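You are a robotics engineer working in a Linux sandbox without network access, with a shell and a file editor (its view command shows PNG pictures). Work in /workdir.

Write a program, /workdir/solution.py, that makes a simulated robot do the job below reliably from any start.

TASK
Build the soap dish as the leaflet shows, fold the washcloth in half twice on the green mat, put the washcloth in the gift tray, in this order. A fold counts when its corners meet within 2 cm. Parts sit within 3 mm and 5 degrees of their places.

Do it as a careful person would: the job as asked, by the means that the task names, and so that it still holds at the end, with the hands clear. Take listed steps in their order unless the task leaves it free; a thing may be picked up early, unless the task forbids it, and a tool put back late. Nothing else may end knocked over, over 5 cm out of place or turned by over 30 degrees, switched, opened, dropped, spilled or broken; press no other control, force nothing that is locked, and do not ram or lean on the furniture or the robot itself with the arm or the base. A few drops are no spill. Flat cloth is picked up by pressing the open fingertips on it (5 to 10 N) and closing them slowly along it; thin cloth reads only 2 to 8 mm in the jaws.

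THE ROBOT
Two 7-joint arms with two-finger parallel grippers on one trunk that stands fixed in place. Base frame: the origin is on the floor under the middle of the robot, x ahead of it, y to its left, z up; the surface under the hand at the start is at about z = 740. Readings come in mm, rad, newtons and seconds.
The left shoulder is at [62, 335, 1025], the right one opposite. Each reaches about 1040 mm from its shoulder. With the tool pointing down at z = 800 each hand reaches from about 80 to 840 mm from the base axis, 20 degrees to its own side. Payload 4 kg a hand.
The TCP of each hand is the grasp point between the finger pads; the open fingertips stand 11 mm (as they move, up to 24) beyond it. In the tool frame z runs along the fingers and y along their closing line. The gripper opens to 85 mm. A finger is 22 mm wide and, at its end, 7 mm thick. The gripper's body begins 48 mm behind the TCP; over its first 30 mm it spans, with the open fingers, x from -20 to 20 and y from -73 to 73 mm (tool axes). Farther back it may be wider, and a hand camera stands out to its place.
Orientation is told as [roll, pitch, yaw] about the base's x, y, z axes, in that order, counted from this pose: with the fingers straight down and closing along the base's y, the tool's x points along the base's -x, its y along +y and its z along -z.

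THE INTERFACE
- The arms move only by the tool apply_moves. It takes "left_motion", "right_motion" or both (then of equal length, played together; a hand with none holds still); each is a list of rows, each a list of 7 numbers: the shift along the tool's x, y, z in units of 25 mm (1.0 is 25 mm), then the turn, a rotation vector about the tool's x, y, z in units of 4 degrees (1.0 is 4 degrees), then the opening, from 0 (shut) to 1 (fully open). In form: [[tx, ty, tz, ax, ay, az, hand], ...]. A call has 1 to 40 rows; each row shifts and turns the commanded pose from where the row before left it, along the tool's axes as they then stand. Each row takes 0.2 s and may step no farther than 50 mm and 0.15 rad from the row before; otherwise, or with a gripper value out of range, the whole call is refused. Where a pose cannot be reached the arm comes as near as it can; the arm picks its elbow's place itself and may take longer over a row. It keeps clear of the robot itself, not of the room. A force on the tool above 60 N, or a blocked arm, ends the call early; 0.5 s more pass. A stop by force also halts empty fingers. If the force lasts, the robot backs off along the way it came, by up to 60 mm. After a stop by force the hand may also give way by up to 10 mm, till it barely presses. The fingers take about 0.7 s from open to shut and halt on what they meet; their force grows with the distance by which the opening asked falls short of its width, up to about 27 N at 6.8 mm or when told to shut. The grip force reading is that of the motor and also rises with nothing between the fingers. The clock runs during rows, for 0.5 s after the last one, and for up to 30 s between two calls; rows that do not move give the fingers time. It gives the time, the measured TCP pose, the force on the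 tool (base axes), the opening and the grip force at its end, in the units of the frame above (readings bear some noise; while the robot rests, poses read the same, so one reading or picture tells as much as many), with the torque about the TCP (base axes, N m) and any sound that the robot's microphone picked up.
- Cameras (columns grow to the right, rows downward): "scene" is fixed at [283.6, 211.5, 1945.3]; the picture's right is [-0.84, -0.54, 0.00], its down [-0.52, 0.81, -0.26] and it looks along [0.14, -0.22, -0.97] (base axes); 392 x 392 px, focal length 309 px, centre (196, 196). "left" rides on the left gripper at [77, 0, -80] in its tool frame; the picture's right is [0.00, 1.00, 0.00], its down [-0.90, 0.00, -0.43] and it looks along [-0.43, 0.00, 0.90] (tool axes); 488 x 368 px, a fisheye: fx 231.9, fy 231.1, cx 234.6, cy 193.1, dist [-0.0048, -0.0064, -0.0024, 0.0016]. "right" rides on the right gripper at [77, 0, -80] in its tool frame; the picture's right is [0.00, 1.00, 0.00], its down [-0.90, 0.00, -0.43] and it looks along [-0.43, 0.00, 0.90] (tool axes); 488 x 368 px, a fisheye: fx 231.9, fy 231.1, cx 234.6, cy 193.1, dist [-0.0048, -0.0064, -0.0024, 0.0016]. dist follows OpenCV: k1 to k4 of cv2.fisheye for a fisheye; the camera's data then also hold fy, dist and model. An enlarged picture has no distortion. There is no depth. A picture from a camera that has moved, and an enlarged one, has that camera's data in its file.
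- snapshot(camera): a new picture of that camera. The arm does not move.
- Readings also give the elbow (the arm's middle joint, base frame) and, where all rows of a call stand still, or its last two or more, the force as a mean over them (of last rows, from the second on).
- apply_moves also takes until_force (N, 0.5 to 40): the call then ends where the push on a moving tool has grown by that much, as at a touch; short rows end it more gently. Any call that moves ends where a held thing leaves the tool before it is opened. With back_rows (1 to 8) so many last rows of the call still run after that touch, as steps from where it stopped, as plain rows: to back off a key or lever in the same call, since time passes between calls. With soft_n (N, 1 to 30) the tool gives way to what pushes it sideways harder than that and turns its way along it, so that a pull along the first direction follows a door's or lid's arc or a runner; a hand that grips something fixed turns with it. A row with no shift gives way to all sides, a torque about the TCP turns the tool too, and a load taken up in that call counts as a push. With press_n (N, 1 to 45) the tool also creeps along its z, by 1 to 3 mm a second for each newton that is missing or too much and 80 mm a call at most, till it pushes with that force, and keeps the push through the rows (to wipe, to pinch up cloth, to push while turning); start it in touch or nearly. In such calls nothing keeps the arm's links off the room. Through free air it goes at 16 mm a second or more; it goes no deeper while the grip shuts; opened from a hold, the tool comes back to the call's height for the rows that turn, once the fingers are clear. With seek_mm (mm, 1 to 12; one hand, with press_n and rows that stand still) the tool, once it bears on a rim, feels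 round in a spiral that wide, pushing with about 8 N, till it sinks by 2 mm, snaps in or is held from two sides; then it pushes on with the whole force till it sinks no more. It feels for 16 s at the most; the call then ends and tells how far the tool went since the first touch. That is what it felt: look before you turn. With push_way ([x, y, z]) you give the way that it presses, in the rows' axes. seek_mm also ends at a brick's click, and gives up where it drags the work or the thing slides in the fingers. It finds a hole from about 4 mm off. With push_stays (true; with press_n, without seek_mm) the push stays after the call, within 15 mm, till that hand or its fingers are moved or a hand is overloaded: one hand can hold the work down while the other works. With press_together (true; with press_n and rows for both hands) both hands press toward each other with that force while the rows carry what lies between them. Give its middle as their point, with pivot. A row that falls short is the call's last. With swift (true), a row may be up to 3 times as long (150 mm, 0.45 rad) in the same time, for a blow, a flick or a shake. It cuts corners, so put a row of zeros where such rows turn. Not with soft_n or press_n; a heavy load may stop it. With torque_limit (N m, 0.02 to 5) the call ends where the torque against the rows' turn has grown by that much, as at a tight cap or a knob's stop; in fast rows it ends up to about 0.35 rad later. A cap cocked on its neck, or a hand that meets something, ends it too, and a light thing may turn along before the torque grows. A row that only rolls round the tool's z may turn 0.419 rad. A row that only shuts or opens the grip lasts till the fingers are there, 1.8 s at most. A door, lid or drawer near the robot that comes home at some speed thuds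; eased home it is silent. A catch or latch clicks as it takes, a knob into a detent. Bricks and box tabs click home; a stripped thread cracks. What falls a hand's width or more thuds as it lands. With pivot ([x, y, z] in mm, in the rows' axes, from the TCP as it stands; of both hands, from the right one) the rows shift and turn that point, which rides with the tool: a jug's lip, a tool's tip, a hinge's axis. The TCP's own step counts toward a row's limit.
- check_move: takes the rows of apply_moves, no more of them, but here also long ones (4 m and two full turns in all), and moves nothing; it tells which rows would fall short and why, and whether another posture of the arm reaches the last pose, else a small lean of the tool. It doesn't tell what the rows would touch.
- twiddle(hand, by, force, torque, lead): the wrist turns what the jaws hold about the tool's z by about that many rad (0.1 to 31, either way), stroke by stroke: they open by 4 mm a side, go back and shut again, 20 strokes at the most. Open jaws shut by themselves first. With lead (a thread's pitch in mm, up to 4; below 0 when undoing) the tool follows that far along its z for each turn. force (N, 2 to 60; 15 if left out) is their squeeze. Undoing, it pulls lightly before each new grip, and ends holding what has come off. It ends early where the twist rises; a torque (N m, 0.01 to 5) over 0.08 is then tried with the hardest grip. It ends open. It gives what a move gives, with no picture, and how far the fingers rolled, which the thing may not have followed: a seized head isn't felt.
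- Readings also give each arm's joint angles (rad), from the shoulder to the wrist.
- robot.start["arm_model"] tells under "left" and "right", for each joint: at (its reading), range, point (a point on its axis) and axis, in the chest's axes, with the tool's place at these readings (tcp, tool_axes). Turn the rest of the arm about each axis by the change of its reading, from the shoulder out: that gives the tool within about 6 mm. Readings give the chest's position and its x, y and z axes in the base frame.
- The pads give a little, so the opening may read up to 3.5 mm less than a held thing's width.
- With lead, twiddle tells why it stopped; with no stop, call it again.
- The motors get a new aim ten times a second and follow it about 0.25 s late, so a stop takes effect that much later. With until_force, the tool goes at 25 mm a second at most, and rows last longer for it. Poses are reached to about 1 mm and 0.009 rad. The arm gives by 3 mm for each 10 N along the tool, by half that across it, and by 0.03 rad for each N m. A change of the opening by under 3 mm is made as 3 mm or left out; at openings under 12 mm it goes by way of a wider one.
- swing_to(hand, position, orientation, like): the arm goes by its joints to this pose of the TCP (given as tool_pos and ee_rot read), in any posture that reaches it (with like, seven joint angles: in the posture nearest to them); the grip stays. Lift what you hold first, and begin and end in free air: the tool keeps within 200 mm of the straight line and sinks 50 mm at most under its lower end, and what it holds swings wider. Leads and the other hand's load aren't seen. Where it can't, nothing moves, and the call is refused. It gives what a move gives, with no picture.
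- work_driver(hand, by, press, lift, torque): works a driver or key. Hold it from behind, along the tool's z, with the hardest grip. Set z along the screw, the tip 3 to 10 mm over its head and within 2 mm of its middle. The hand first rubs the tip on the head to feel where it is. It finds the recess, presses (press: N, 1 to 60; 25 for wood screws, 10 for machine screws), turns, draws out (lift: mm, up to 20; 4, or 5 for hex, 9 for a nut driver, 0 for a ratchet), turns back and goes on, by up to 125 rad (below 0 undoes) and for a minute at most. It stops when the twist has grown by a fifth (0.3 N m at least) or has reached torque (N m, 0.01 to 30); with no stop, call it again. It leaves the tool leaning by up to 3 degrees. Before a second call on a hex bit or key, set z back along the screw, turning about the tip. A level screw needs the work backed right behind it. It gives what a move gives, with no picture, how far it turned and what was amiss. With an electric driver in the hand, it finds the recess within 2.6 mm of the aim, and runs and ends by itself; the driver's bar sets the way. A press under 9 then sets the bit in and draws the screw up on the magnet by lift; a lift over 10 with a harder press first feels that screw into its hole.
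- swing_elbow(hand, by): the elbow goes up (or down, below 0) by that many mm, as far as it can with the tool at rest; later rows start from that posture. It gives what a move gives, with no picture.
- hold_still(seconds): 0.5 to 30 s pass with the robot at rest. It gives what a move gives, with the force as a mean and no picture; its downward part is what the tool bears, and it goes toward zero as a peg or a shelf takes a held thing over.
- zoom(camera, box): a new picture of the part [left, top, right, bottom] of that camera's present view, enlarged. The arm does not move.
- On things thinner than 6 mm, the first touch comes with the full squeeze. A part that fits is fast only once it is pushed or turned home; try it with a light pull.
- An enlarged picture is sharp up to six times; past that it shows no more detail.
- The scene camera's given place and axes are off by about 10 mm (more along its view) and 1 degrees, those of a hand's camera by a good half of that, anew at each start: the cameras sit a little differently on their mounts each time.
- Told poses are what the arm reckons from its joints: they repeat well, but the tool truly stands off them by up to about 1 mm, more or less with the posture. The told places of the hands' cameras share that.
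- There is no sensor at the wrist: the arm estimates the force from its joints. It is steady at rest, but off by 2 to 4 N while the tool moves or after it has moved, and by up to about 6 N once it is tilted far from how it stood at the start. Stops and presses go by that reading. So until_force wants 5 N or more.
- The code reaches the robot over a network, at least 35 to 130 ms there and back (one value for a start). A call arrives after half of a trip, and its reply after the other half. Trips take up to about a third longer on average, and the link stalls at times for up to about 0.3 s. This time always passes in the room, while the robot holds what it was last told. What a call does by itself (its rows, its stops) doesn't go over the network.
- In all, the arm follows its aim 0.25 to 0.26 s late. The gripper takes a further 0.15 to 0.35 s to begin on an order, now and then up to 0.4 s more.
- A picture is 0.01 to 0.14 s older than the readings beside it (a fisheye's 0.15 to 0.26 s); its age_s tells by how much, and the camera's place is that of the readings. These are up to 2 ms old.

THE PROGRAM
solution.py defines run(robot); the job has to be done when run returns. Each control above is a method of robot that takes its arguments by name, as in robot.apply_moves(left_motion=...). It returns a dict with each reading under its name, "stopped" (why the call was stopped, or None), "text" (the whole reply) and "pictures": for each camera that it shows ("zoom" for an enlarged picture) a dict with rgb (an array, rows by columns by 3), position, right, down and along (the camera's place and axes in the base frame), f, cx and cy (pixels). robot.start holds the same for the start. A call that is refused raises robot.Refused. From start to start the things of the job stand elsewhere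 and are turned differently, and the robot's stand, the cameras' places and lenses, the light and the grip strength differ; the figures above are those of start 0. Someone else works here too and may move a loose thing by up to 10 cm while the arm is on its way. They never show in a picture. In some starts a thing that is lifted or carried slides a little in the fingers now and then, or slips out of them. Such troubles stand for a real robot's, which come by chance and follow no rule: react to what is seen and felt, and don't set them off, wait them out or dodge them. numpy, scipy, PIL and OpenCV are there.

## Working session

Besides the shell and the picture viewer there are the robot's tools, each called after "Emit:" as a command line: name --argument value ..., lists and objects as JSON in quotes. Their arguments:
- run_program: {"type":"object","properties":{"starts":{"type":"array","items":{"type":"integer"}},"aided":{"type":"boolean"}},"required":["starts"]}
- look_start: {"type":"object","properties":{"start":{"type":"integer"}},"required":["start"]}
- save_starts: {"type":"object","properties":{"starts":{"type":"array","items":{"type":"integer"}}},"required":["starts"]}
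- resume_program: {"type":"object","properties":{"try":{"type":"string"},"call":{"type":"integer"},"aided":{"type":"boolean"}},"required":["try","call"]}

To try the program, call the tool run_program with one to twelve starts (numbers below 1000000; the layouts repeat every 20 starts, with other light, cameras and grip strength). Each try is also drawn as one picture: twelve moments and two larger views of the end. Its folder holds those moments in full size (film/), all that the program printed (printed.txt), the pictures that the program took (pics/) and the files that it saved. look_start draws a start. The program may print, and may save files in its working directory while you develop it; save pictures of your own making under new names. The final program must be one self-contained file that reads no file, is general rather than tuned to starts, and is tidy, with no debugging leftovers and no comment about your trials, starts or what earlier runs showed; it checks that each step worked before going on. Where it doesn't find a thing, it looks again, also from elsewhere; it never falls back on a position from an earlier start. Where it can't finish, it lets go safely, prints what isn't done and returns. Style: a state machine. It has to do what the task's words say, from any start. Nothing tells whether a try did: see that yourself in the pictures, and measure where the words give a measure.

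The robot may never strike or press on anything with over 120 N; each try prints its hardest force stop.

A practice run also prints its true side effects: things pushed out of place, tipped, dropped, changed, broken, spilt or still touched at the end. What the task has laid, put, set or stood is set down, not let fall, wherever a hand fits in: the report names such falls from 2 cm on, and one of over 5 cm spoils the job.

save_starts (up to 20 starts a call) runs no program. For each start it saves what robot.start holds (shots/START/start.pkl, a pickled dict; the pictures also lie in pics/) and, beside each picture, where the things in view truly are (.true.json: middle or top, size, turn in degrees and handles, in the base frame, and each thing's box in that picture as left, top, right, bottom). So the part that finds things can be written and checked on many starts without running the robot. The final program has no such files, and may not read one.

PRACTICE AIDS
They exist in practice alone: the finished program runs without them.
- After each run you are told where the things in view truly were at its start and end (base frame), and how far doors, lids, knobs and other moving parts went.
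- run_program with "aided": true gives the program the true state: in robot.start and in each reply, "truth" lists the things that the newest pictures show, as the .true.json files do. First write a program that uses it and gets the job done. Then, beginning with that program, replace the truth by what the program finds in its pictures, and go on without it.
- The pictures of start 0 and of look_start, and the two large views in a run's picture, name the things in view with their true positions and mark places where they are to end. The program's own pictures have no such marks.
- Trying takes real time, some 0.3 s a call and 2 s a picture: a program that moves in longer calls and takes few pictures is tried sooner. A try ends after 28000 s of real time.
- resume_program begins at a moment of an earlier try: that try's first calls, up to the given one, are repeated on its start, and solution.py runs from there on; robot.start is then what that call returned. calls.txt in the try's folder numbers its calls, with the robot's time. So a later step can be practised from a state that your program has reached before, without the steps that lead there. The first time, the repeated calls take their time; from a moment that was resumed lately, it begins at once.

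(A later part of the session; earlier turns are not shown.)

Emit:
run_program --starts '[0,1,2,3,4,5,6,7,8,10]' --aided true

```text
start 0: the program ran to its end; ended at 216 s after 162 calls; force stops 0; side effects: none; picture: runs/014_start0/film.png
truly, at the start (base frame, mm): soap dish frame middle [432.0, -258.0, 748.0], turned -102.0 degrees; wooden slat middle [583.0, -214.0, 754.0], turned -177.0 degrees; wooden slat middle [585.0, -252.0, 754.0], turned -177.0 degrees; wooden slat middle [587.0, -290.0, 754.0], turned -177.0 degrees; wooden slat middle [589.0, -328.0, 754.0], turned -177.0 degrees; wooden slat middle [591.0, -366.0, 754.0], turned -177.0 degrees; wooden slat middle [592.0, -404.0, 754.0], turned -177.0 degrees; violet soap bar middle [681.0, -305.0, 757.0], turned -87.0 degrees; washcloth middle [547.0, 248.0, 758.0], its own corners [[599.0, 202.0, 743.0], [500.0, 245.0, 743.0], [451.0, 346.0, 752.0], [683.0, 275.0, 745.0]], 44% lying open; green mat top [734.0, -80.0, 740.0], turned 90.0 degrees; gift tray top [634.0, -307.0, 745.0], turned -87.0 degrees; gift tray middle [634.0, -307.0, 752.0], turned -87.0 degrees; wing nut middle [661.0, -650.0, 758.0], turned -180.0 degrees
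truly, at the end (base frame, mm): soap dish frame middle [405.0, -339.0, 748.0], turned -102.0 degrees; wooden slat middle [408.0, -326.0, 759.0], turned 168.0 degrees; wooden slat middle [391.0, -402.0, 759.0], turned 168.0 degrees; wooden slat middle [413.0, -301.0, 759.0], turned 168.0 degrees; wooden slat middle [419.0, -275.0, 759.0], turned 168.0 degrees; wooden slat middle [397.0, -377.0, 759.0], turned 168.0 degrees; wooden slat middle [403.0, -351.0, 759.0], turned 168.0 degrees; violet soap bar middle [681.0, -305.0, 757.0], turned -87.0 degrees; washcloth middle [547.0, 248.0, 758.0], its own corners [[599.0, 202.0, 743.0], [500.0, 245.0, 743.0], [451.0, 346.0, 752.0], [683.0, 275.0, 745.0]], 44% lying open; green mat top [734.0, -80.0, 740.0], turned 90.0 degrees; gift tray top [634.0, -307.0, 745.0], turned -87.0 degrees; gift tray middle [634.0, -307.0, 752.0], turned -87.0 degrees
Stopped: the frame could not be measured
NOT done: build the soap dish
NOT done: fold the washcloth twice
NOT done: put the washcloth in the tray
RESULT [(-91, 263, 17, 0, 15), (-66, 0, 19, 0, 0), (-39, 0, 19, 0, 0), (-13, 0, 19, 0, 0), (12, 1, 19, 0, 0), (39, 0, 19, 0, 0), (65, -1, 19, 0, 0)] {'get_ready': 1, 'calibrate': 1, 'survey': 1, 'inspect_dish': 7, 'pick_slat': 8, 'find_slats': 2, 'set_slat': 8}

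start 1: the program crashed; ended at 283 s after 186 calls; force stops 0; side effects: dish slat5 is still touched; picture: runs/014_start1/film.png
truly, at the start (base frame, mm): soap dish frame middle [333.0, -227.0, 748.0], turned -94.0 degrees; wooden slat middle [530.0, -197.0, 754.0], turned 168.0 degrees; wooden slat middle [522.0, -235.0, 754.0], turned 168.0 degrees; wooden slat middle [515.0, -272.0, 754.0], turned 168.0 degrees; wooden slat middle [507.0, -309.0, 754.0], turned 168.0 degrees; wooden slat middle [500.0, -346.0, 754.0], turned 168.0 degrees; wooden slat middle [492.0, -384.0, 754.0], turned 168.0 degrees; violet soap bar middle [602.0, -309.0, 757.0], turned -102.0 degrees; washcloth middle [467.0, 223.0, 758.0], its own corners [[523.0, 183.0, 743.0], [420.0, 212.0, 743.0], [359.0, 307.0, 748.0], [596.0, 271.0, 744.0]], 44% lying open; green mat top [634.0, -80.0, 740.0], turned 90.0 degrees; gift tray top [556.0, -300.0, 745.0], turned -102.0 degrees; gift tray middle [556.0, -300.0, 752.0], turned -102.0 degrees; leaflet middle [845.0, -6.0, 873.0], turned -86.0 degrees; wing nut middle [561.0, -650.0, 758.0], turned -180.0 degrees; short wall middle [709.0, -650.0, 773.0], turned -180.0 degrees
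truly, at the end (base frame, mm): soap dish frame middle [333.0, -224.0, 748.0], turned -96.0 degrees; wooden slat middle [408.0, -95.0, 749.0], turned 180.0 degrees; wooden slat middle [522.0, -235.0, 754.0], turned 168.0 degrees; wooden slat middle [515.0, -272.0, 754.0], turned 168.0 degrees; wooden slat middle [507.0, -309.0, 754.0], turned 168.0 degrees; wooden slat middle [325.0, -289.0, 759.0], turned 174.0 degrees; wooden slat middle [299.0, -253.0, 809.0], turned 173.0 degrees; violet soap bar middle [602.0, -309.0, 757.0], turned -102.0 degrees; washcloth middle [467.0, 223.0, 758.0], its own corners [[523.0, 183.0, 743.0], [420.0, 212.0, 743.0], [359.0, 307.0, 748.0], [596.0, 271.0, 744.0]], 44% lying open; green mat top [634.0, -80.0, 740.0], turned 90.0 degrees; gift tray top [556.0, -300.0, 745.0], turned -102.0 degrees; gift tray middle [556.0, -300.0, 752.0], turned -102.0 degrees
Traceback (most recent call last):
  File "solution.py", line 916, in run
    j=Job(robot); j.run()
                  ~~~~~^^
  File "solution.py", line 878, in run
    state = state()
  File "solution.py", line 754, in set_slat
    arms.go('right', raised(goal, -2), step=1.7, until_force=5)
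    ~~~~~~~^^^^^^^^^^^^^^^^^^^^^^^^^^^^^^^^^^^^^^^^^^^^^^^^^^^^
  File "solution.py", line 522, in go
    return self.move({hand: goals}, **options)
           ~~~~~~~~~^^^^^^^^^^^^^^^^^^^^^^^^^^
  File "solution.py", line 519, in move
    return self.play({hand: path + path[-1:] * rest for hand, path in paths.items()}, **options)
           ~~~~~~~~~^^^^^^^^^^^^^^^^^^^^^^^^^^^^^^^^^^^^^^^^^^^^^^^^^^^^^^^^^^^^^^^^^^^^^^^^^^^^
  File "solution.py", line 501, in play
    self.reading = self.robot.apply_moves(**motions, **options)
                   ~~~~~~~~~~~~~~~~~~~~~~^^^^^^^^^^^^^^^^^^^^^^
Refused: row 1 steps farther than a row can; nothing moved

start 2: the program ran to its end; ended at 188 s after 125 calls; force stops 0; side effects: none; picture: runs/014_start2/film.png
truly, at the start (base frame, mm): soap dish frame middle [411.0, -317.0, 748.0], turned -86.0 degrees; wooden slat middle [729.0, -369.0, 754.0], turned 88.0 degrees; wooden slat middle [691.0, -368.0, 754.0], turned 88.0 degrees; wooden slat middle [653.0, -366.0, 754.0], turned 88.0 degrees; wooden slat middle [615.0, -365.0, 754.0], turned 88.0 degrees; wooden slat middle [577.0, -364.0, 754.0], turned 88.0 degrees; wooden slat middle [539.0, -363.0, 754.0], turned 88.0 degrees; violet soap bar middle [631.0, -459.0, 757.0], turned 178.0 degrees; washcloth middle [625.0, 111.0, 760.0], its own corners [[663.0, 51.0, 743.0], [581.0, 118.0, 743.0], [564.0, 231.0, 749.0], [749.0, 118.0, 745.0]], 41% lying open; green mat top [734.0, -180.0, 740.0], turned 90.0 degrees; gift tray top [632.0, -412.0, 745.0], turned 178.0 degrees; gift tray middle [632.0, -412.0, 752.0], turned 178.0 degrees; wing nut middle [661.0, -750.0, 758.0], turned -180.0 degrees
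truly, at the end (base frame, mm): soap dish frame middle [411.0, -318.0, 748.0], turned -86.0 degrees; wooden slat middle [411.0, -305.0, 759.0], turned -176.0 degrees; wooden slat middle [700.0, -369.0, 751.0], turned 83.0 degrees; wooden slat middle [408.0, -279.0, 759.0], turned -176.0 degrees; wooden slat middle [412.0, -331.0, 759.0], turned -176.0 degrees; wooden slat middle [417.0, -383.0, 759.0], turned -176.0 degrees; wooden slat middle [414.0, -357.0, 759.0], turned -176.0 degrees; violet soap bar middle [631.0, -459.0, 757.0], turned 178.0 degrees; washcloth middle [625.0, 111.0, 760.0], its own corners [[663.0, 51.0, 743.0], [581.0, 118.0, 743.0], [564.0, 231.0, 749.0], [749.0, 118.0, 745.0]], 41% lying open; green mat top [734.0, -180.0, 740.0], turned 90.0 degrees; gift tray top [632.0, -412.0, 745.0], turned 178.0 degrees; gift tray middle [632.0, -412.0, 752.0], turned 178.0 degrees
Stopped: toppled
NOT done: build the soap dish
NOT done: fold the washcloth twice
NOT done: put the washcloth in the tray
RESULT [(-39, 0, 19, 0, 0), (-13, 1, 19, 0, 0), (13, 0, 19, 0, 0), (39, 0, 19, 0, 0), (65, 1, 19, 0, 0), (71, 285, 11, 90, -11), (156, 210, 17, 0, -6)] {'get_ready': 1, 'calibrate': 1, 'survey': 1, 'inspect_dish': 6, 'pick_slat': 9, 'find_slats': 3, 'set_slat': 5, 'stand_slat_up': 1}

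start 3: the program ran to its end; ended at 226 s after 174 calls; force stops 0; side effects: none; picture: runs/014_start3/film.png
truly, at the start (base frame, mm): soap dish frame middle [434.0, -207.0, 748.0], turned -100.0 degrees; wooden slat middle [574.0, -157.0, 754.0], turned 178.0 degrees; wooden slat middle [573.0, -195.0, 754.0], turned 178.0 degrees; wooden slat middle [572.0, -233.0, 754.0], turned 178.0 degrees; wooden slat middle [571.0, -271.0, 754.0], turned 178.0 degrees; wooden slat middle [570.0, -309.0, 754.0], turned 178.0 degrees; wooden slat middle [569.0, -347.0, 754.0], turned 178.0 degrees; violet soap bar middle [664.0, -255.0, 757.0], turned -92.0 degrees; washcloth middle [597.0, 313.0, 760.0], its own corners [[641.0, 257.0, 743.0], [552.0, 315.0, 743.0], [521.0, 425.0, 749.0], [722.0, 326.0, 745.0]], 41% lying open; green mat top [734.0, -30.0, 740.0], turned 90.0 degrees; gift tray top [617.0, -253.0, 745.0], turned -92.0 degrees; gift tray middle [617.0, -253.0, 752.0], turned -92.0 degrees; leaflet middle [903.0, 24.0, 873.0], turned -82.0 degrees
truly, at the end (base frame, mm): soap dish frame middle [433.0, -211.0, 748.0], turned -99.0 degrees; wooden slat middle [427.0, -249.0, 759.0], turned 171.0 degrees; wooden slat middle [443.0, -147.0, 759.0], turned 171.0 degrees; wooden slat middle [435.0, -198.0, 759.0], turned 171.0 degrees; wooden slat middle [439.0, -172.0, 759.0], turned 171.0 degrees; wooden slat middle [431.0, -224.0, 759.0], turned 171.0 degrees; wooden slat middle [422.0, -275.0, 759.0], turned 171.0 degrees; violet soap bar middle [664.0, -255.0, 757.0], turned -92.0 degrees; washcloth middle [597.0, 313.0, 760.0], its own corners [[641.0, 257.0, 743.0], [552.0, 315.0, 743.0], [521.0, 425.0, 749.0], [722.0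, 326.0, 745.0]], 41% lying open; green mat top [734.0, -30.0, 740.0], turned 90.0 degrees; gift tray top [617.0, -253.0, 745.0], turned -92.0 degrees; gift tray middle [617.0, -253.0, 752.0], turned -92.0 degrees
Stopped: the frame could not be measured
NOT done: build the soap dish
NOT done: fold the washcloth twice
NOT done: put the washcloth in the tray
RESULT [(-65, 0, 19, 0, 0), (-39, 0, 19, 0, 0), (-13, 0, 19, 0, 0), (7, 235, 17, 0, 7), (13, 0, 19, 0, 0), (38, 0, 19, 0, 0), (65, -1, 19, 0, 0)] {'get_ready': 1, 'calibrate': 1, 'survey': 1, 'inspect_dish': 8, 'pick_slat': 8, 'find_slats': 1, 'set_slat': 9}

start 4: the program ran to its end; ended at 297 s after 220 calls; force stops 0; side effects: none; picture: runs/014_start4/film.png
truly, at the start (base frame, mm): soap dish frame middle [507.0, -84.0, 748.0], turned -89.0 degrees; wooden slat middle [628.0, -110.0, 754.0], turned -180.0 degrees; wooden slat middle [628.0, -148.0, 754.0], turned -180.0 degrees; wooden slat middle [628.0, -186.0, 754.0], turned -180.0 degrees; wooden slat middle [628.0, -224.0, 754.0], turned -180.0 degrees; wooden slat middle [628.0, -262.0, 754.0], turned -180.0 degrees; wooden slat middle [628.0, -300.0, 754.0], turned -180.0 degrees; violet soap bar middle [721.0, -205.0, 757.0], turned -90.0 degrees; washcloth middle [626.0, 342.0, 759.0], its own corners [[645.0, 274.0, 743.0], [563.0, 369.0, 744.0], [589.0, 466.0, 743.0], [735.0, 295.0, 744.0]], 37% lying open; green mat top [784.0, 20.0, 740.0], turned 90.0 degrees; gift tray top [674.0, -205.0, 745.0], turned -90.0 degrees; gift tray middle [674.0, -205.0, 752.0], turned -90.0 degrees
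truly, at the end (base frame, mm): soap dish frame middle [501.0, -92.0, 748.0], turned -90.0 degrees; wooden slat middle [501.0, -106.0, 759.0], turned -180.0 degrees; wooden slat middle [501.0, -131.0, 759.0], turned -180.0 degrees; wooden slat middle [501.0, -27.0, 759.0], turned -179.0 degrees; wooden slat middle [501.0, -80.0, 759.0], turned -179.0 degrees; wooden slat middle [500.0, -53.0, 759.0], turned -180.0 degrees; wooden slat middle [502.0, -157.0, 759.0], turned -180.0 degrees; violet soap bar middle [721.0, -205.0, 757.0], turned -90.0 degrees; washcloth middle [626.0, 342.0, 759.0], its own corners [[645.0, 274.0, 743.0], [563.0, 369.0, 744.0], [589.0, 466.0, 743.0], [735.0, 295.0, 744.0]], 37% lying open; green mat top [784.0, 20.0, 740.0], turned 90.0 degrees; gift tray top [674.0, -205.0, 745.0], turned -90.0 degrees; gift tray middle [674.0, -205.0, 752.0], turned -90.0 degrees
Stopped: the frame could not be measured
NOT done: build the soap dish
NOT done: fold the washcloth twice
NOT done: put the washcloth in the tray
RESULT [(-65, 0, 19, 0, 1), (-39, -1, 19, 0, 0), (-12, 0, 19, 0, 1), (14, 0, 19, 0, 0), (39, 0, 19, 0, 0), (65, 1, 19, 0, 0), (113, 220, 17, 0, 0)] {'get_ready': 1, 'calibrate': 1, 'survey': 1, 'inspect_dish': 9, 'pick_slat': 11, 'find_slats': 3, 'set_slat': 12, 'put_aside': 1}

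start 5: the program ran to its end; ended at 521 s after 321 calls; force stops 0; side effects: dish slat3 is still touched; dish slat5 is still touched; picture: runs/014_start5/film.png
truly, at the start (base frame, mm): soap dish frame middle [434.0, -139.0, 748.0], turned -86.0 degrees; wooden slat middle [681.0, -356.0, 754.0], turned -11.0 degrees; wooden slat middle [688.0, -318.0, 754.0], turned -11.0 degrees; wooden slat middle [695.0, -281.0, 754.0], turned -11.0 degrees; wooden slat middle [702.0, -243.0, 754.0], turned -11.0 degrees; wooden slat middle [709.0, -206.0, 754.0], turned -11.0 degrees; wooden slat middle [716.0, -169.0, 754.0], turned -11.0 degrees; violet soap bar middle [607.0, -245.0, 757.0], turned 79.0 degrees; washcloth middle [510.0, 292.0, 759.0], its own corners [[559.0, 237.0, 743.0], [463.0, 286.0, 743.0], [425.0, 389.0, 750.0], [633.0, 325.0, 745.0]], 43% lying open; green mat top [734.0, -30.0, 740.0], turned 90.0 degrees; gift tray top [654.0, -254.0, 745.0], turned 79.0 degrees; gift tray middle [654.0, -254.0, 752.0], turned 79.0 degrees
truly, at the end (base frame, mm): soap dish frame middle [434.0, -144.0, 748.0], turned -87.0 degrees; wooden slat middle [617.0, 37.0, 749.0], turned -1.0 degrees; wooden slat middle [518.0, -2.0, 749.0], turned 0.0 degrees; wooden slat middle [529.0, 78.0, 749.0], turned 0.0 degrees; wooden slat middle [427.0, -209.0, 787.0], turned 3.0 degrees; wooden slat middle [425.0, -182.0, 758.0], turned 18.0 degrees; wooden slat middle [433.0, -209.0, 769.0], turned 3.0 degrees; violet soap bar middle [607.0, -245.0, 757.0], turned 79.0 degrees; washcloth middle [510.0, 292.0, 759.0], its own corners [[559.0, 237.0, 743.0], [463.0, 286.0, 743.0], [425.0, 389.0, 750.0], [633.0, 325.0, 745.0]], 43% lying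 open; green mat top [734.0, -30.0, 740.0], turned 90.0 degrees; gift tray top [654.0, -254.0, 745.0], turned 79.0 degrees; gift tray middle [654.0, -254.0, 752.0], turned 79.0 degrees
Stopped: too many tries at set slat
NOT done: build the soap dish
NOT done: fold the washcloth twice
NOT done: put the washcloth in the tray

start 6: the program ran to its end; ended at 430 s after 399 calls; force stops 0; side effects: dish slat5 is still touched; picture: runs/014_start6/film.png
truly, at the start (base frame, mm): soap dish frame middle [440.0, -342.0, 748.0], turned -93.0 degrees; wooden slat middle [583.0, -227.0, 754.0], turned -167.0 degrees; wooden slat middle [592.0, -264.0, 754.0], turned -167.0 degrees; wooden slat middle [600.0, -301.0, 754.0], turned -167.0 degrees; wooden slat middle [608.0, -338.0, 754.0], turned -167.0 degrees; wooden slat middle [617.0, -376.0, 754.0], turned -167.0 degrees; wooden slat middle [625.0, -413.0, 754.0], turned -167.0 degrees; violet soap bar middle [695.0, -299.0, 757.0], turned -77.0 degrees; washcloth middle [556.0, 181.0, 759.0], its own corners [[615.0, 139.0, 743.0], [512.0, 170.0, 743.0], [454.0, 273.0, 747.0], [681.0, 227.0, 745.0]], 44% lying open; green mat top [734.0, -130.0, 740.0], turned 90.0 degrees; gift tray top [649.0, -310.0, 745.0], turned -77.0 degrees; gift tray middle [649.0, -310.0, 752.0], turned -77.0 degrees
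truly, at the end (base frame, mm): soap dish frame middle [442.0, -342.0, 748.0], turned -92.0 degrees; wooden slat middle [583.0, -227.0, 754.0], turned -167.0 degrees; wooden slat middle [592.0, -264.0, 754.0], turned -167.0 degrees; wooden slat middle [600.0, -301.0, 754.0], turned -167.0 degrees; wooden slat middle [608.0, -338.0, 754.0], turned -167.0 degrees; wooden slat middle [617.0, -376.0, 754.0], turned -167.0 degrees; wooden slat middle [440.0, -407.0, 785.0], turned 178.0 degrees; violet soap bar middle [695.0, -299.0, 757.0], turned -77.0 degrees; washcloth middle [556.0, 181.0, 759.0], its own corners [[615.0, 139.0, 743.0], [512.0, 170.0, 743.0], [454.0, 273.0, 747.0], [681.0, 227.0, 745.0]], 44% lying open; green mat top [734.0, -130.0, 740.0], turned 90.0 degrees; gift tray top [649.0, -310.0, 745.0], turned -77.0 degrees; gift tray middle [649.0, -310.0, 752.0], turned -77.0 degrees; wing nut middle [661.0, -700.0, 758.0], turned -180.0 degrees; wing nut middle [661.0, -750.0, 758.0], turned -180.0 degrees; wing nut middle [661.0, -800.0, 758.0], turned -180.0 degrees
Stopped: too many tries at set slat
NOT done: build the soap dish
NOT done: fold the washcloth twice
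NOT done: put the washcloth in the tray

start 7: the program ran to its end; ended at 322 s after 247 calls; force stops 0; side effects: none; picture: runs/014_start7/film.png
truly, at the start (base frame, mm): soap dish frame middle [381.0, -215.0, 748.0], turned 58.0 degrees; wooden slat middle [648.0, -299.0, 754.0], turned -4.0 degrees; wooden slat middle [650.0, -261.0, 754.0], turned -4.0 degrees; wooden slat middle [653.0, -223.0, 754.0], turned -4.0 degrees; wooden slat middle [656.0, -185.0, 754.0], turned -4.0 degrees; wooden slat middle [659.0, -147.0, 754.0], turned -4.0 degrees; wooden slat middle [661.0, -109.0, 754.0], turned -4.0 degrees; violet soap bar middle [562.0, -197.0, 757.0], turned 86.0 degrees; washcloth middle [552.0, 328.0, 760.0], its own corners [[601.0, 277.0, 743.0], [506.0, 330.0, 743.0], [472.0, 438.0, 748.0], [681.0, 342.0, 745.0]], 41% lying open; green mat top [684.0, 20.0, 740.0], turned 90.0 degrees; gift tray top [609.0, -201.0, 745.0], turned 86.0 degrees; gift tray middle [609.0, -201.0, 752.0], turned 86.0 degrees
truly, at the end (base frame, mm): soap dish frame middle [380.0, -217.0, 748.0], turned 59.0 degrees; wooden slat middle [315.0, -334.0, 749.0], turned -34.0 degrees; wooden slat middle [360.0, -251.0, 759.0], turned -31.0 degrees; wooden slat middle [400.0, -184.0, 759.0], turned -31.0 degrees; wooden slat middle [373.0, -228.0, 759.0], turned -31.0 degrees; wooden slat middle [387.0, -206.0, 759.0], turned -31.0 degrees; wooden slat middle [346.0, -273.0, 759.0], turned -31.0 degrees; violet soap bar middle [562.0, -205.0, 757.0], turned 86.0 degrees; washcloth middle [552.0, 328.0, 760.0], its own corners [[601.0, 277.0, 743.0], [506.0, 330.0, 743.0], [472.0, 438.0, 748.0], [681.0, 342.0, 745.0]], 41% lying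 open; green mat top [684.0, 20.0, 740.0], turned 90.0 degrees; gift tray top [609.0, -201.0, 745.0], turned 86.0 degrees; gift tray middle [609.0, -201.0, 752.0], turned 86.0 degrees
Stopped: too many tries at pick slat
NOT done: build the soap dish
NOT done: fold the washcloth twice
NOT done: put the washcloth in the tray
RESULT [(-134, -5, 9, 0, -3), (-66, 0, 19, 0, 0), (-39, 0, 19, 0, 0), (-13, 0, 19, 0, 0), (13, 0, 19, 0, 0), (39, 0, 19, 0, 0), (104, -150, 17, 0, 27)] {'get_ready': 1, 'calibrate': 1, 'survey': 1, 'inspect_dish': 7, 'pick_slat': 25, 'find_slats': 18, 'set_slat': 6, 'put_aside': 1}

start 8: the program ran to its end; ended at 497 s after 355 calls; force stops 0; side effects: dish slat1 is still touched; picture: runs/014_start8/film.png
truly, at the start (base frame, mm): soap dish frame middle [332.0, -294.0, 748.0], turned -84.0 degrees; wooden slat middle [485.0, -311.0, 754.0], turned 179.0 degrees; wooden slat middle [485.0, -349.0, 754.0], turned 179.0 degrees; wooden slat middle [485.0, -387.0, 754.0], turned 179.0 degrees; wooden slat middle [484.0, -425.0, 754.0], turned 179.0 degrees; wooden slat middle [484.0, -463.0, 754.0], turned 179.0 degrees; wooden slat middle [483.0, -501.0, 754.0], turned 179.0 degrees; violet soap bar middle [577.0, -407.0, 757.0], turned -91.0 degrees; washcloth middle [505.0, 182.0, 759.0], its own corners [[553.0, 131.0, 743.0], [456.0, 179.0, 743.0], [421.0, 283.0, 749.0], [627.0, 209.0, 745.0]], 42% lying open; green mat top [634.0, -180.0, 740.0], turned 90.0 degrees; gift tray top [530.0, -407.0, 745.0], turned -91.0 degrees; gift tray middle [530.0, -407.0, 752.0], turned -91.0 degrees; wing nut middle [561.0, -750.0, 758.0], turned 180.0 degrees; wing nut middle [561.0, -800.0, 758.0], turned 180.0 degrees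; short wall middle [709.0, -750.0, 773.0], turned 180.0 degrees; wing nut middle [561.0, -850.0, 758.0], turned 180.0 degrees
truly, at the end (base frame, mm): soap dish frame middle [336.0, -302.0, 748.0], turned -84.0 degrees; wooden slat middle [485.0, -311.0, 754.0], turned 179.0 degrees; wooden slat middle [343.0, -368.0, 772.0], turned -175.0 degrees; wooden slat middle [340.0, -341.0, 759.0], turned -174.0 degrees; wooden slat middle [484.0, -425.0, 754.0], turned 179.0 degrees; wooden slat middle [484.0, -463.0, 754.0], turned 179.0 degrees; wooden slat middle [436.0, -239.0, 749.0], turned -180.0 degrees; violet soap bar middle [577.0, -407.0, 757.0], turned -91.0 degrees; washcloth middle [505.0, 182.0, 759.0], its own corners [[553.0, 131.0, 743.0], [456.0, 179.0, 743.0], [421.0, 283.0, 749.0], [627.0, 209.0, 745.0]], 42% lying open; green mat top [634.0, -180.0, 740.0], turned 90.0 degrees; gift tray top [530.0, -407.0, 745.0], turned -91.0 degrees; gift tray middle [530.0, -407.0, 752.0], turned -91.0 degrees; wing nut middle [561.0, -750.0, 758.0], turned 180.0 degrees
Stopped: too many tries at set slat
NOT done: build the soap dish
NOT done: fold the washcloth twice
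NOT done: put the washcloth in the tray

start 10: the program ran to its end; ended at 167 s after 137 calls; force stops 0; side effects: none; picture: runs/014_start10/film.png
truly, at the start (base frame, mm): soap dish frame middle [537.0, -375.0, 748.0], turned -96.0 degrees; wooden slat middle [673.0, -272.0, 754.0], turned -175.0 degrees; wooden slat middle [676.0, -309.0, 754.0], turned -175.0 degrees; wooden slat middle [680.0, -347.0, 754.0], turned -175.0 degrees; wooden slat middle [683.0, -385.0, 754.0], turned -175.0 degrees; wooden slat middle [686.0, -423.0, 754.0], turned -175.0 degrees; wooden slat middle [689.0, -461.0, 754.0], turned -175.0 degrees; violet soap bar middle [774.0, -358.0, 757.0], turned -85.0 degrees; washcloth middle [702.0, 209.0, 760.0], its own corners [[723.0, 136.0, 743.0], [650.0, 234.0, 743.0], [668.0, 335.0, 743.0], [809.0, 149.0, 744.0]], 40% lying open; green mat top [834.0, -130.0, 740.0], turned 90.0 degrees; gift tray top [727.0, -362.0, 745.0], turned -85.0 degrees; gift tray middle [727.0, -362.0, 752.0], turned -85.0 degrees
truly, at the end (base frame, mm): soap dish frame middle [537.0, -376.0, 748.0], turned -96.0 degrees; wooden slat middle [542.0, -338.0, 759.0], turned 174.0 degrees; wooden slat middle [531.0, -441.0, 759.0], turned 174.0 degrees; wooden slat middle [544.0, -312.0, 759.0], turned 174.0 degrees; wooden slat middle [537.0, -390.0, 759.0], turned 175.0 degrees; wooden slat middle [539.0, -364.0, 759.0], turned 174.0 degrees; wooden slat middle [533.0, -416.0, 759.0], turned 174.0 degrees; violet soap bar middle [774.0, -358.0, 757.0], turned -85.0 degrees; washcloth middle [702.0, 209.0, 760.0], its own corners [[723.0, 136.0, 743.0], [650.0, 234.0, 743.0], [668.0, 335.0, 743.0], [809.0, 149.0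, 744.0]], 40% lying open; green mat top [834.0, -130.0, 740.0], turned 90.0 degrees; gift tray top [727.0, -362.0, 745.0], turned -85.0 degrees; gift tray middle [727.0, -362.0, 752.0], turned -85.0 degrees
Stopped: the frame could not be measured
NOT done: build the soap dish
NOT done: fold the washcloth twice
NOT done: put the washcloth in the tray
RESULT [(-64, 0, 19, 0, 0), (-43, 234, 17, 0, 11), (-38, 1, 19, 0, 0), (-12, 1, 19, 0, 0), (14, 1, 19, 0, 1), (40, 0, 19, 0, 0), (65, 1, 19, 0, 0)] {'get_ready': 1, 'calibrate': 1, 'survey': 1, 'inspect_dish': 7, 'pick_slat': 7, 'find_slats': 1, 'set_slat': 6}
```

```bash
cd /workdir; ls; wc -l src/* dev/*; ls runs | tail -30
```

```text
__pycache__
dev
pics
runs
shots
solution.py
src
start0
v
   70 src/s10_head.py
   25 src/s15_world.py
  106 src/s20_vision.py
   71 src/s25_plan.py
  163 src/s27_shapes.py
  115 src/s30_arms.py
  271 src/s40_dish.py
    4 src/s60_cloth.py
   61 src/s90_job.py
  260 dev/base.py
    4 dev/blank.png
    5 dev/build.sh
   37 dev/colstat.py
   63 dev/e1.py
   47 dev/e2.py
   18 dev/e3.py
    3 dev/e4.py
   43 dev/fitframe.py
   31 dev/fitframe2.py
   34 dev/fitframe3.py
   13 dev/grid1.py
   28 dev/hook.py
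    6 dev/m.sh
   13 dev/mont.py
   19 dev/off.py
    8 dev/pk.py
   28 dev/t1.py
   13 dev/t2.py
   15 dev/t3.py
 1574 total
010_start2
010_start3
010_start4
010_start5
010_start6
010_start7
011_start0
011_start1
011_start10
011_start2
011_start3
011_start4
012_start0
012_start1
012_start10
012_start4
013_start0
013_start10
013_start2
013_start4
014_start0
014_start1
014_start10
014_start2
014_start3
014_start4
014_start5
014_start6
014_start7
014_start8
```

```bash
cd /workdir; cat src/s10_head.py src/s15_world.py src/s20_vision.py src/s25_plan.py
```

```text
"""Builds the soap dish, folds the washcloth in half twice and lays it in the gift tray.

Lengths are mm and angles rad, in the robot's base frame.
A pose is [x, y, z, roll, pitch, yaw].
"""
import itertools
import math

import cv2
import numpy as np
from scipy import ndimage
from scipy.optimize import least_squares
from scipy.spatial.transform import Rotation

PI = math.pi


# ---------------------------------------------------------------- geometry

def pose(x, y, z, yaw=0.0, pitch=0.0, roll=0.0):
    return np.array([x, y, z, roll, pitch, yaw], float)


def raised(place, height):
    return place + pose(0, 0, height)


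def axes_of(place):
    """The axes of a thing at this pose, as columns."""
    return Rotation.from_euler('xyz', place[3:]).as_matrix()


def tool_axes(place):
    """The axes of a tool at this pose, as columns."""
    return axes_of(place) * [-1, 1, -1]


def unit(angle):
    return np.array([math.cos(angle), math.sin(angle)])


def heading(vector):
    return math.atan2(vector[1], vector[0])


def wrap(angle, period=2 * PI):
    return (angle + period / 2) % period - period / 2


def turned(vector, angle):
    c, s = unit(angle)
    return np.asarray(vector) @ np.array([[c, s], [-s, c]])


def length(vector):
    return np.linalg.norm(vector, axis=-1)


def placed(points, place):
    """Points given in a thing's own axes, in the base frame."""
    return points @ axes_of(place).T + place[:3]


def follow(place, start, end):
    """Where a pose goes that is fixed to a thing which moves from start to end."""
    turn = axes_of(end) @ axes_of(start).T
    roll, pitch, yaw = Rotation.from_matrix(turn @ axes_of(place)).as_euler('xyz')
    rough = place[5] + end[5] - start[5]
    return pose(*(end[:3] + turn @ (place[:3] - start[:3])), rough + wrap(yaw - rough), pitch, roll)


# ---------------------------------------------------------------- the robot and the table

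HANDS = ('left', 'right')
SIDE = {'left': 1, 'right': -1}
SHOULDER = {hand: np.array([62.0, 335.0 * SIDE[hand], 1025.0]) for hand in HANDS}
ARM_REACH = 712.0               # shoulder to wrist
HAND_LENGTH = 310.0             # wrist to TCP
FULL_WIDTH = 85.0
CAMERA = np.array([77.0, 0.0, -80.0])
CAMERA_AXES = np.array([[0.0, 1.0, 0.0], [-0.902, 0.0, -0.431], [-0.431, 0.0, 0.902]]).T

MAT = 740.0
MAT_TINT = (-0.36, -0.13)
MAT_GRID = np.array([48.67, 50.53])


def tip_depth(width):
    """How far the fingertips stand beyond the TCP at this opening."""
    return 24.0 - 13.0 * (width / FULL_WIDTH) ** 2.5


class Trouble(Exception):
    """The job can't go on."""


# ---------------------------------------------------------------- pictures

def tints(rgb):
    """Redness and blueness against green; neither changes in shade."""
    logs = np.log(np.asarray(rgb, np.float32) + 3)
    return logs[..., 0] - logs[..., 1], logs[..., 2] - logs[..., 1]


def is_green(rgb):
    red, blue = tints(rgb)
    return (red < -0.15) & (blue < 0.1)


def is_brown(rgb):
    red, blue = tints(rgb)
    return (red > 0.26) & (blue < -0.15)


def is_tan(rgb):
    red, blue = tints(rgb)
    return (red > -0.02) & (red < 0.28) & (red - blue > 0.26) & (blue < -0.15) & (rgb[..., 1] > 30)


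def is_violet(rgb):
    red, blue = tints(rgb)
    return (red > 0.08) & (blue > 0.2)


def is_pink(rgb):
    red, blue = tints(rgb)
    return (red > 0.12) & (blue > -0.13) & (blue < 0.7 * red) & (rgb[..., 0] > 40)


def is_white(rgb):
    red, blue = tints(rgb)
    return (red > -0.12) & (red < 0.13) & (abs(blue + 0.04) < 0.14) & (rgb[..., 1] > 60)


def is_part(rgb):
    return is_tan(rgb) | is_violet(rgb)


def is_goods(rgb):
    return is_part(rgb) | is_pink(rgb)


def is_nothing(rgb):
    return np.zeros(rgb.shape[:-1], bool)


def rays_meet(boxes, eye, points):
    """Which rays from the eye through the points meet any of the boxes."""
    rays = (points - eye)[:, None, :]
    rays = np.where(abs(rays) < 1e-9, 1e-9, rays)
    first, second = (boxes[:, 0] - eye) / rays, (boxes[:, 1] - eye) / rays
    enter, leave = np.minimum(first, second).max(2), np.maximum(first, second).min(2)
    return ((enter < leave) & (leave > 0)).any(1)


class View:
    """An enlarged picture with its camera and the gripper before it.

    mount is the camera's true shift and turn from its told place; gains undo its colour cast.
    """

    def __init__(self, picture, mount, gains, tool, width):
        self.tool, self.width = tool, width
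        self.rgb = cv2.GaussianBlur(picture['rgb'].astype(np.float32), (0, 0), 0.6) * gains
        self.focal = picture['f']
        self.centre = np.array([picture['cx'], picture['cy']]) - 0.5
        self.told_eye = np.array(picture['position'], float)
        self.told_axes = np.column_stack([picture['right'], picture['down'], picture['along']])
        self.remount(mount)

    def remount(self, mount):
        self.eye = self.told_eye + self.told_axes @ mount[:3]
        self.axes = self.told_axes @ Rotation.from_rotvec(mount[3:]).as_matrix()

    def project(self, points):
        local = (points - self.eye) @ self.axes
        return self.centre + self.focal * local[..., :2] / np.maximum(local[..., 2:], 1.0)

    def shows(self, points):
        """Which points lie within the picture."""
        pixels = self.project(points)
        return ((pixels > 4) & (pixels < np.array(self.rgb.shape[1::-1]) - 5)).all(-1)

    def on_level(self, pixels, z):
        """Where the rays through these pixels meet the level z."""
        rays = np.column_stack([(pixels - self.centre) / self.focal, np.ones(len(pixels))]) @ self.axes.T
        return self.eye + rays * (z - self.eye[2]) / rays[:, 2:]

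    def behind_fingers(self, points):
        """Which points the camera's own gripper hides."""
        axes, inner, tip = tool_axes(self.tool), self.width / 2 - 0.3, tip_depth(self.width) + 2
        boxes = [[[-12.5, side * inner, -100], [12.5, side * (inner + 14), tip]] for side in (-1, 1)]
        boxes += [[[-20, side * (inner + 2), -100], [20, side * 80, tip - 35]] for side in (-1, 1)]
        boxes.append([[-40, -40, -150], [22, 40, -46]])
        return rays_meet(np.sort(boxes, axis=1), (self.eye - self.tool[:3]) @ axes, (points - self.tool[:3]) @ axes)

    def colours(self, pixels):
        """The colours at these pixels; black outside the picture."""
        grid = pixels.astype(np.float32)
        return cv2.remap(self.rgb, grid[..., 0], grid[..., 1], cv2.INTER_LINEAR)


# ---------------------------------------------------------------- plans: pictures seen from straight above

class Plan:
    """A view redrawn as a square map of the level z; rows run along x and columns along y."""

    def __init__(self, view, centre, half, z, grain=1.0):
        self.grain = grain
        self.origin = np.asarray(centre[:2], float) - half
        steps = np.arange(round(2 * half / grain)) * grain
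        self.xy = self.origin + np.stack(np.meshgrid(steps, steps, indexing='ij'), -1)
        self.pixels = view.project(np.dstack([self.xy, np.full(self.xy.shape[:2], z)]))
        self.rgb = view.colours(self.pixels)

    def disc(self, radius):
        size = 2 * round(radius / self.grain) + 1
        return cv2.getStructuringElement(cv2.MORPH_ELLIPSE, (size, size))

    def grown(self, mask, by):
        change = cv2.dilate if by > 0 else cv2.erode
        return change(mask.astype(np.uint8), self.disc(abs(by))) > 0


def grid_marks(view):
    """Pixels that lie on the mat's printed lines, and for each the axis that its line crosses."""
    plan = Plan(view, view.eye, 0.75 * (view.eye[2] - MAT), MAT, 0.5)
    bare = plan.grown(plan.grown(is_green(cv2.blur(plan.rgb, (5, 5))), 1), -7)
    shade = np.log(plan.rgb.sum(2) + 10)
    pixels, axes = [], []
    for axis in range(2):
        ridge = -ndimage.gaussian_filter1d(ndimage.uniform_filter1d(shade, 50, 1 - axis), 2.0, axis, order=2)
        ridge *= ndimage.minimum_filter1d(bare, 50, 1 - axis)
        if not ridge.any():
            continue
        peaks = (ridge == ndimage.maximum_filter1d(ridge, 61, axis)) & (ridge > 2.5 * ridge[ridge != 0].std())
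        peaks &= np.indices(peaks.shape)[1 - axis] % 30 == 0
        pixels.extend(plan.pixels[peaks])
        axes.extend([axis] * peaks.sum())
    return np.reshape(pixels, (-1, 2)), np.array(axes, int)


def fit_mount(views):
    """Finds how a camera sits on its hand from views of the mat's grid. Gives None if they don't tell."""
    marks = [grid_marks(view) for view in views]
    if min(np.bincount(axes, minlength=2).min() for _, axes in marks) < 8:
        return None

    def offsets(mount, origin):
        found = []
        for view, (pixels, axes) in zip(views, marks):
            view.remount(mount)
            across = view.on_level(pixels, MAT)[np.arange(len(axes)), axes]
            found.append(wrap(across - origin[axes], MAT_GRID[axes]))
        return np.concatenate(found)

    axes = np.concatenate([axes for _, axes in marks])
    phases = np.exp(2j * PI * offsets(np.zeros(6), np.zeros(2)) / MAT_GRID[axes])
    origin = [np.angle(phases[axes == axis].sum()) / (2 * PI) * MAT_GRID[axis] for axis in range(2)]
    guess = np.r_[np.zeros(6), origin]
    for tolerance in (6.0, 2.0, 0.6):
        guess = least_squares(lambda x: np.r_[offsets(x[:6], x[6:]), x[:3] / 30, x[3:6] * 20], guess,
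                              loss='cauchy', f_scale=tolerance, x_scale=[1, 1, 1, 0.005, 0.005, 0.005, 1, 1]).x
    print('mount', guess[:3].round(2), np.degrees(guess[3:6]).round(2), len(axes), np.median(abs(offsets(guess[:6], guess[6:]))).round(2))  #DEV
    return guess[:6] if np.median(abs(offsets(guess[:6], guess[6:]))) < 1.0 else None


def fit_gains(views):
    """The factors on red, green and blue that give the mat its plain colour."""
    red, blue = np.median(tints(np.concatenate([view.rgb[is_green(view.rgb)] for view in views])), axis=1)
    return np.exp([MAT_TINT[0] - red, 0, MAT_TINT[1] - blue]).astype(np.float32)
```

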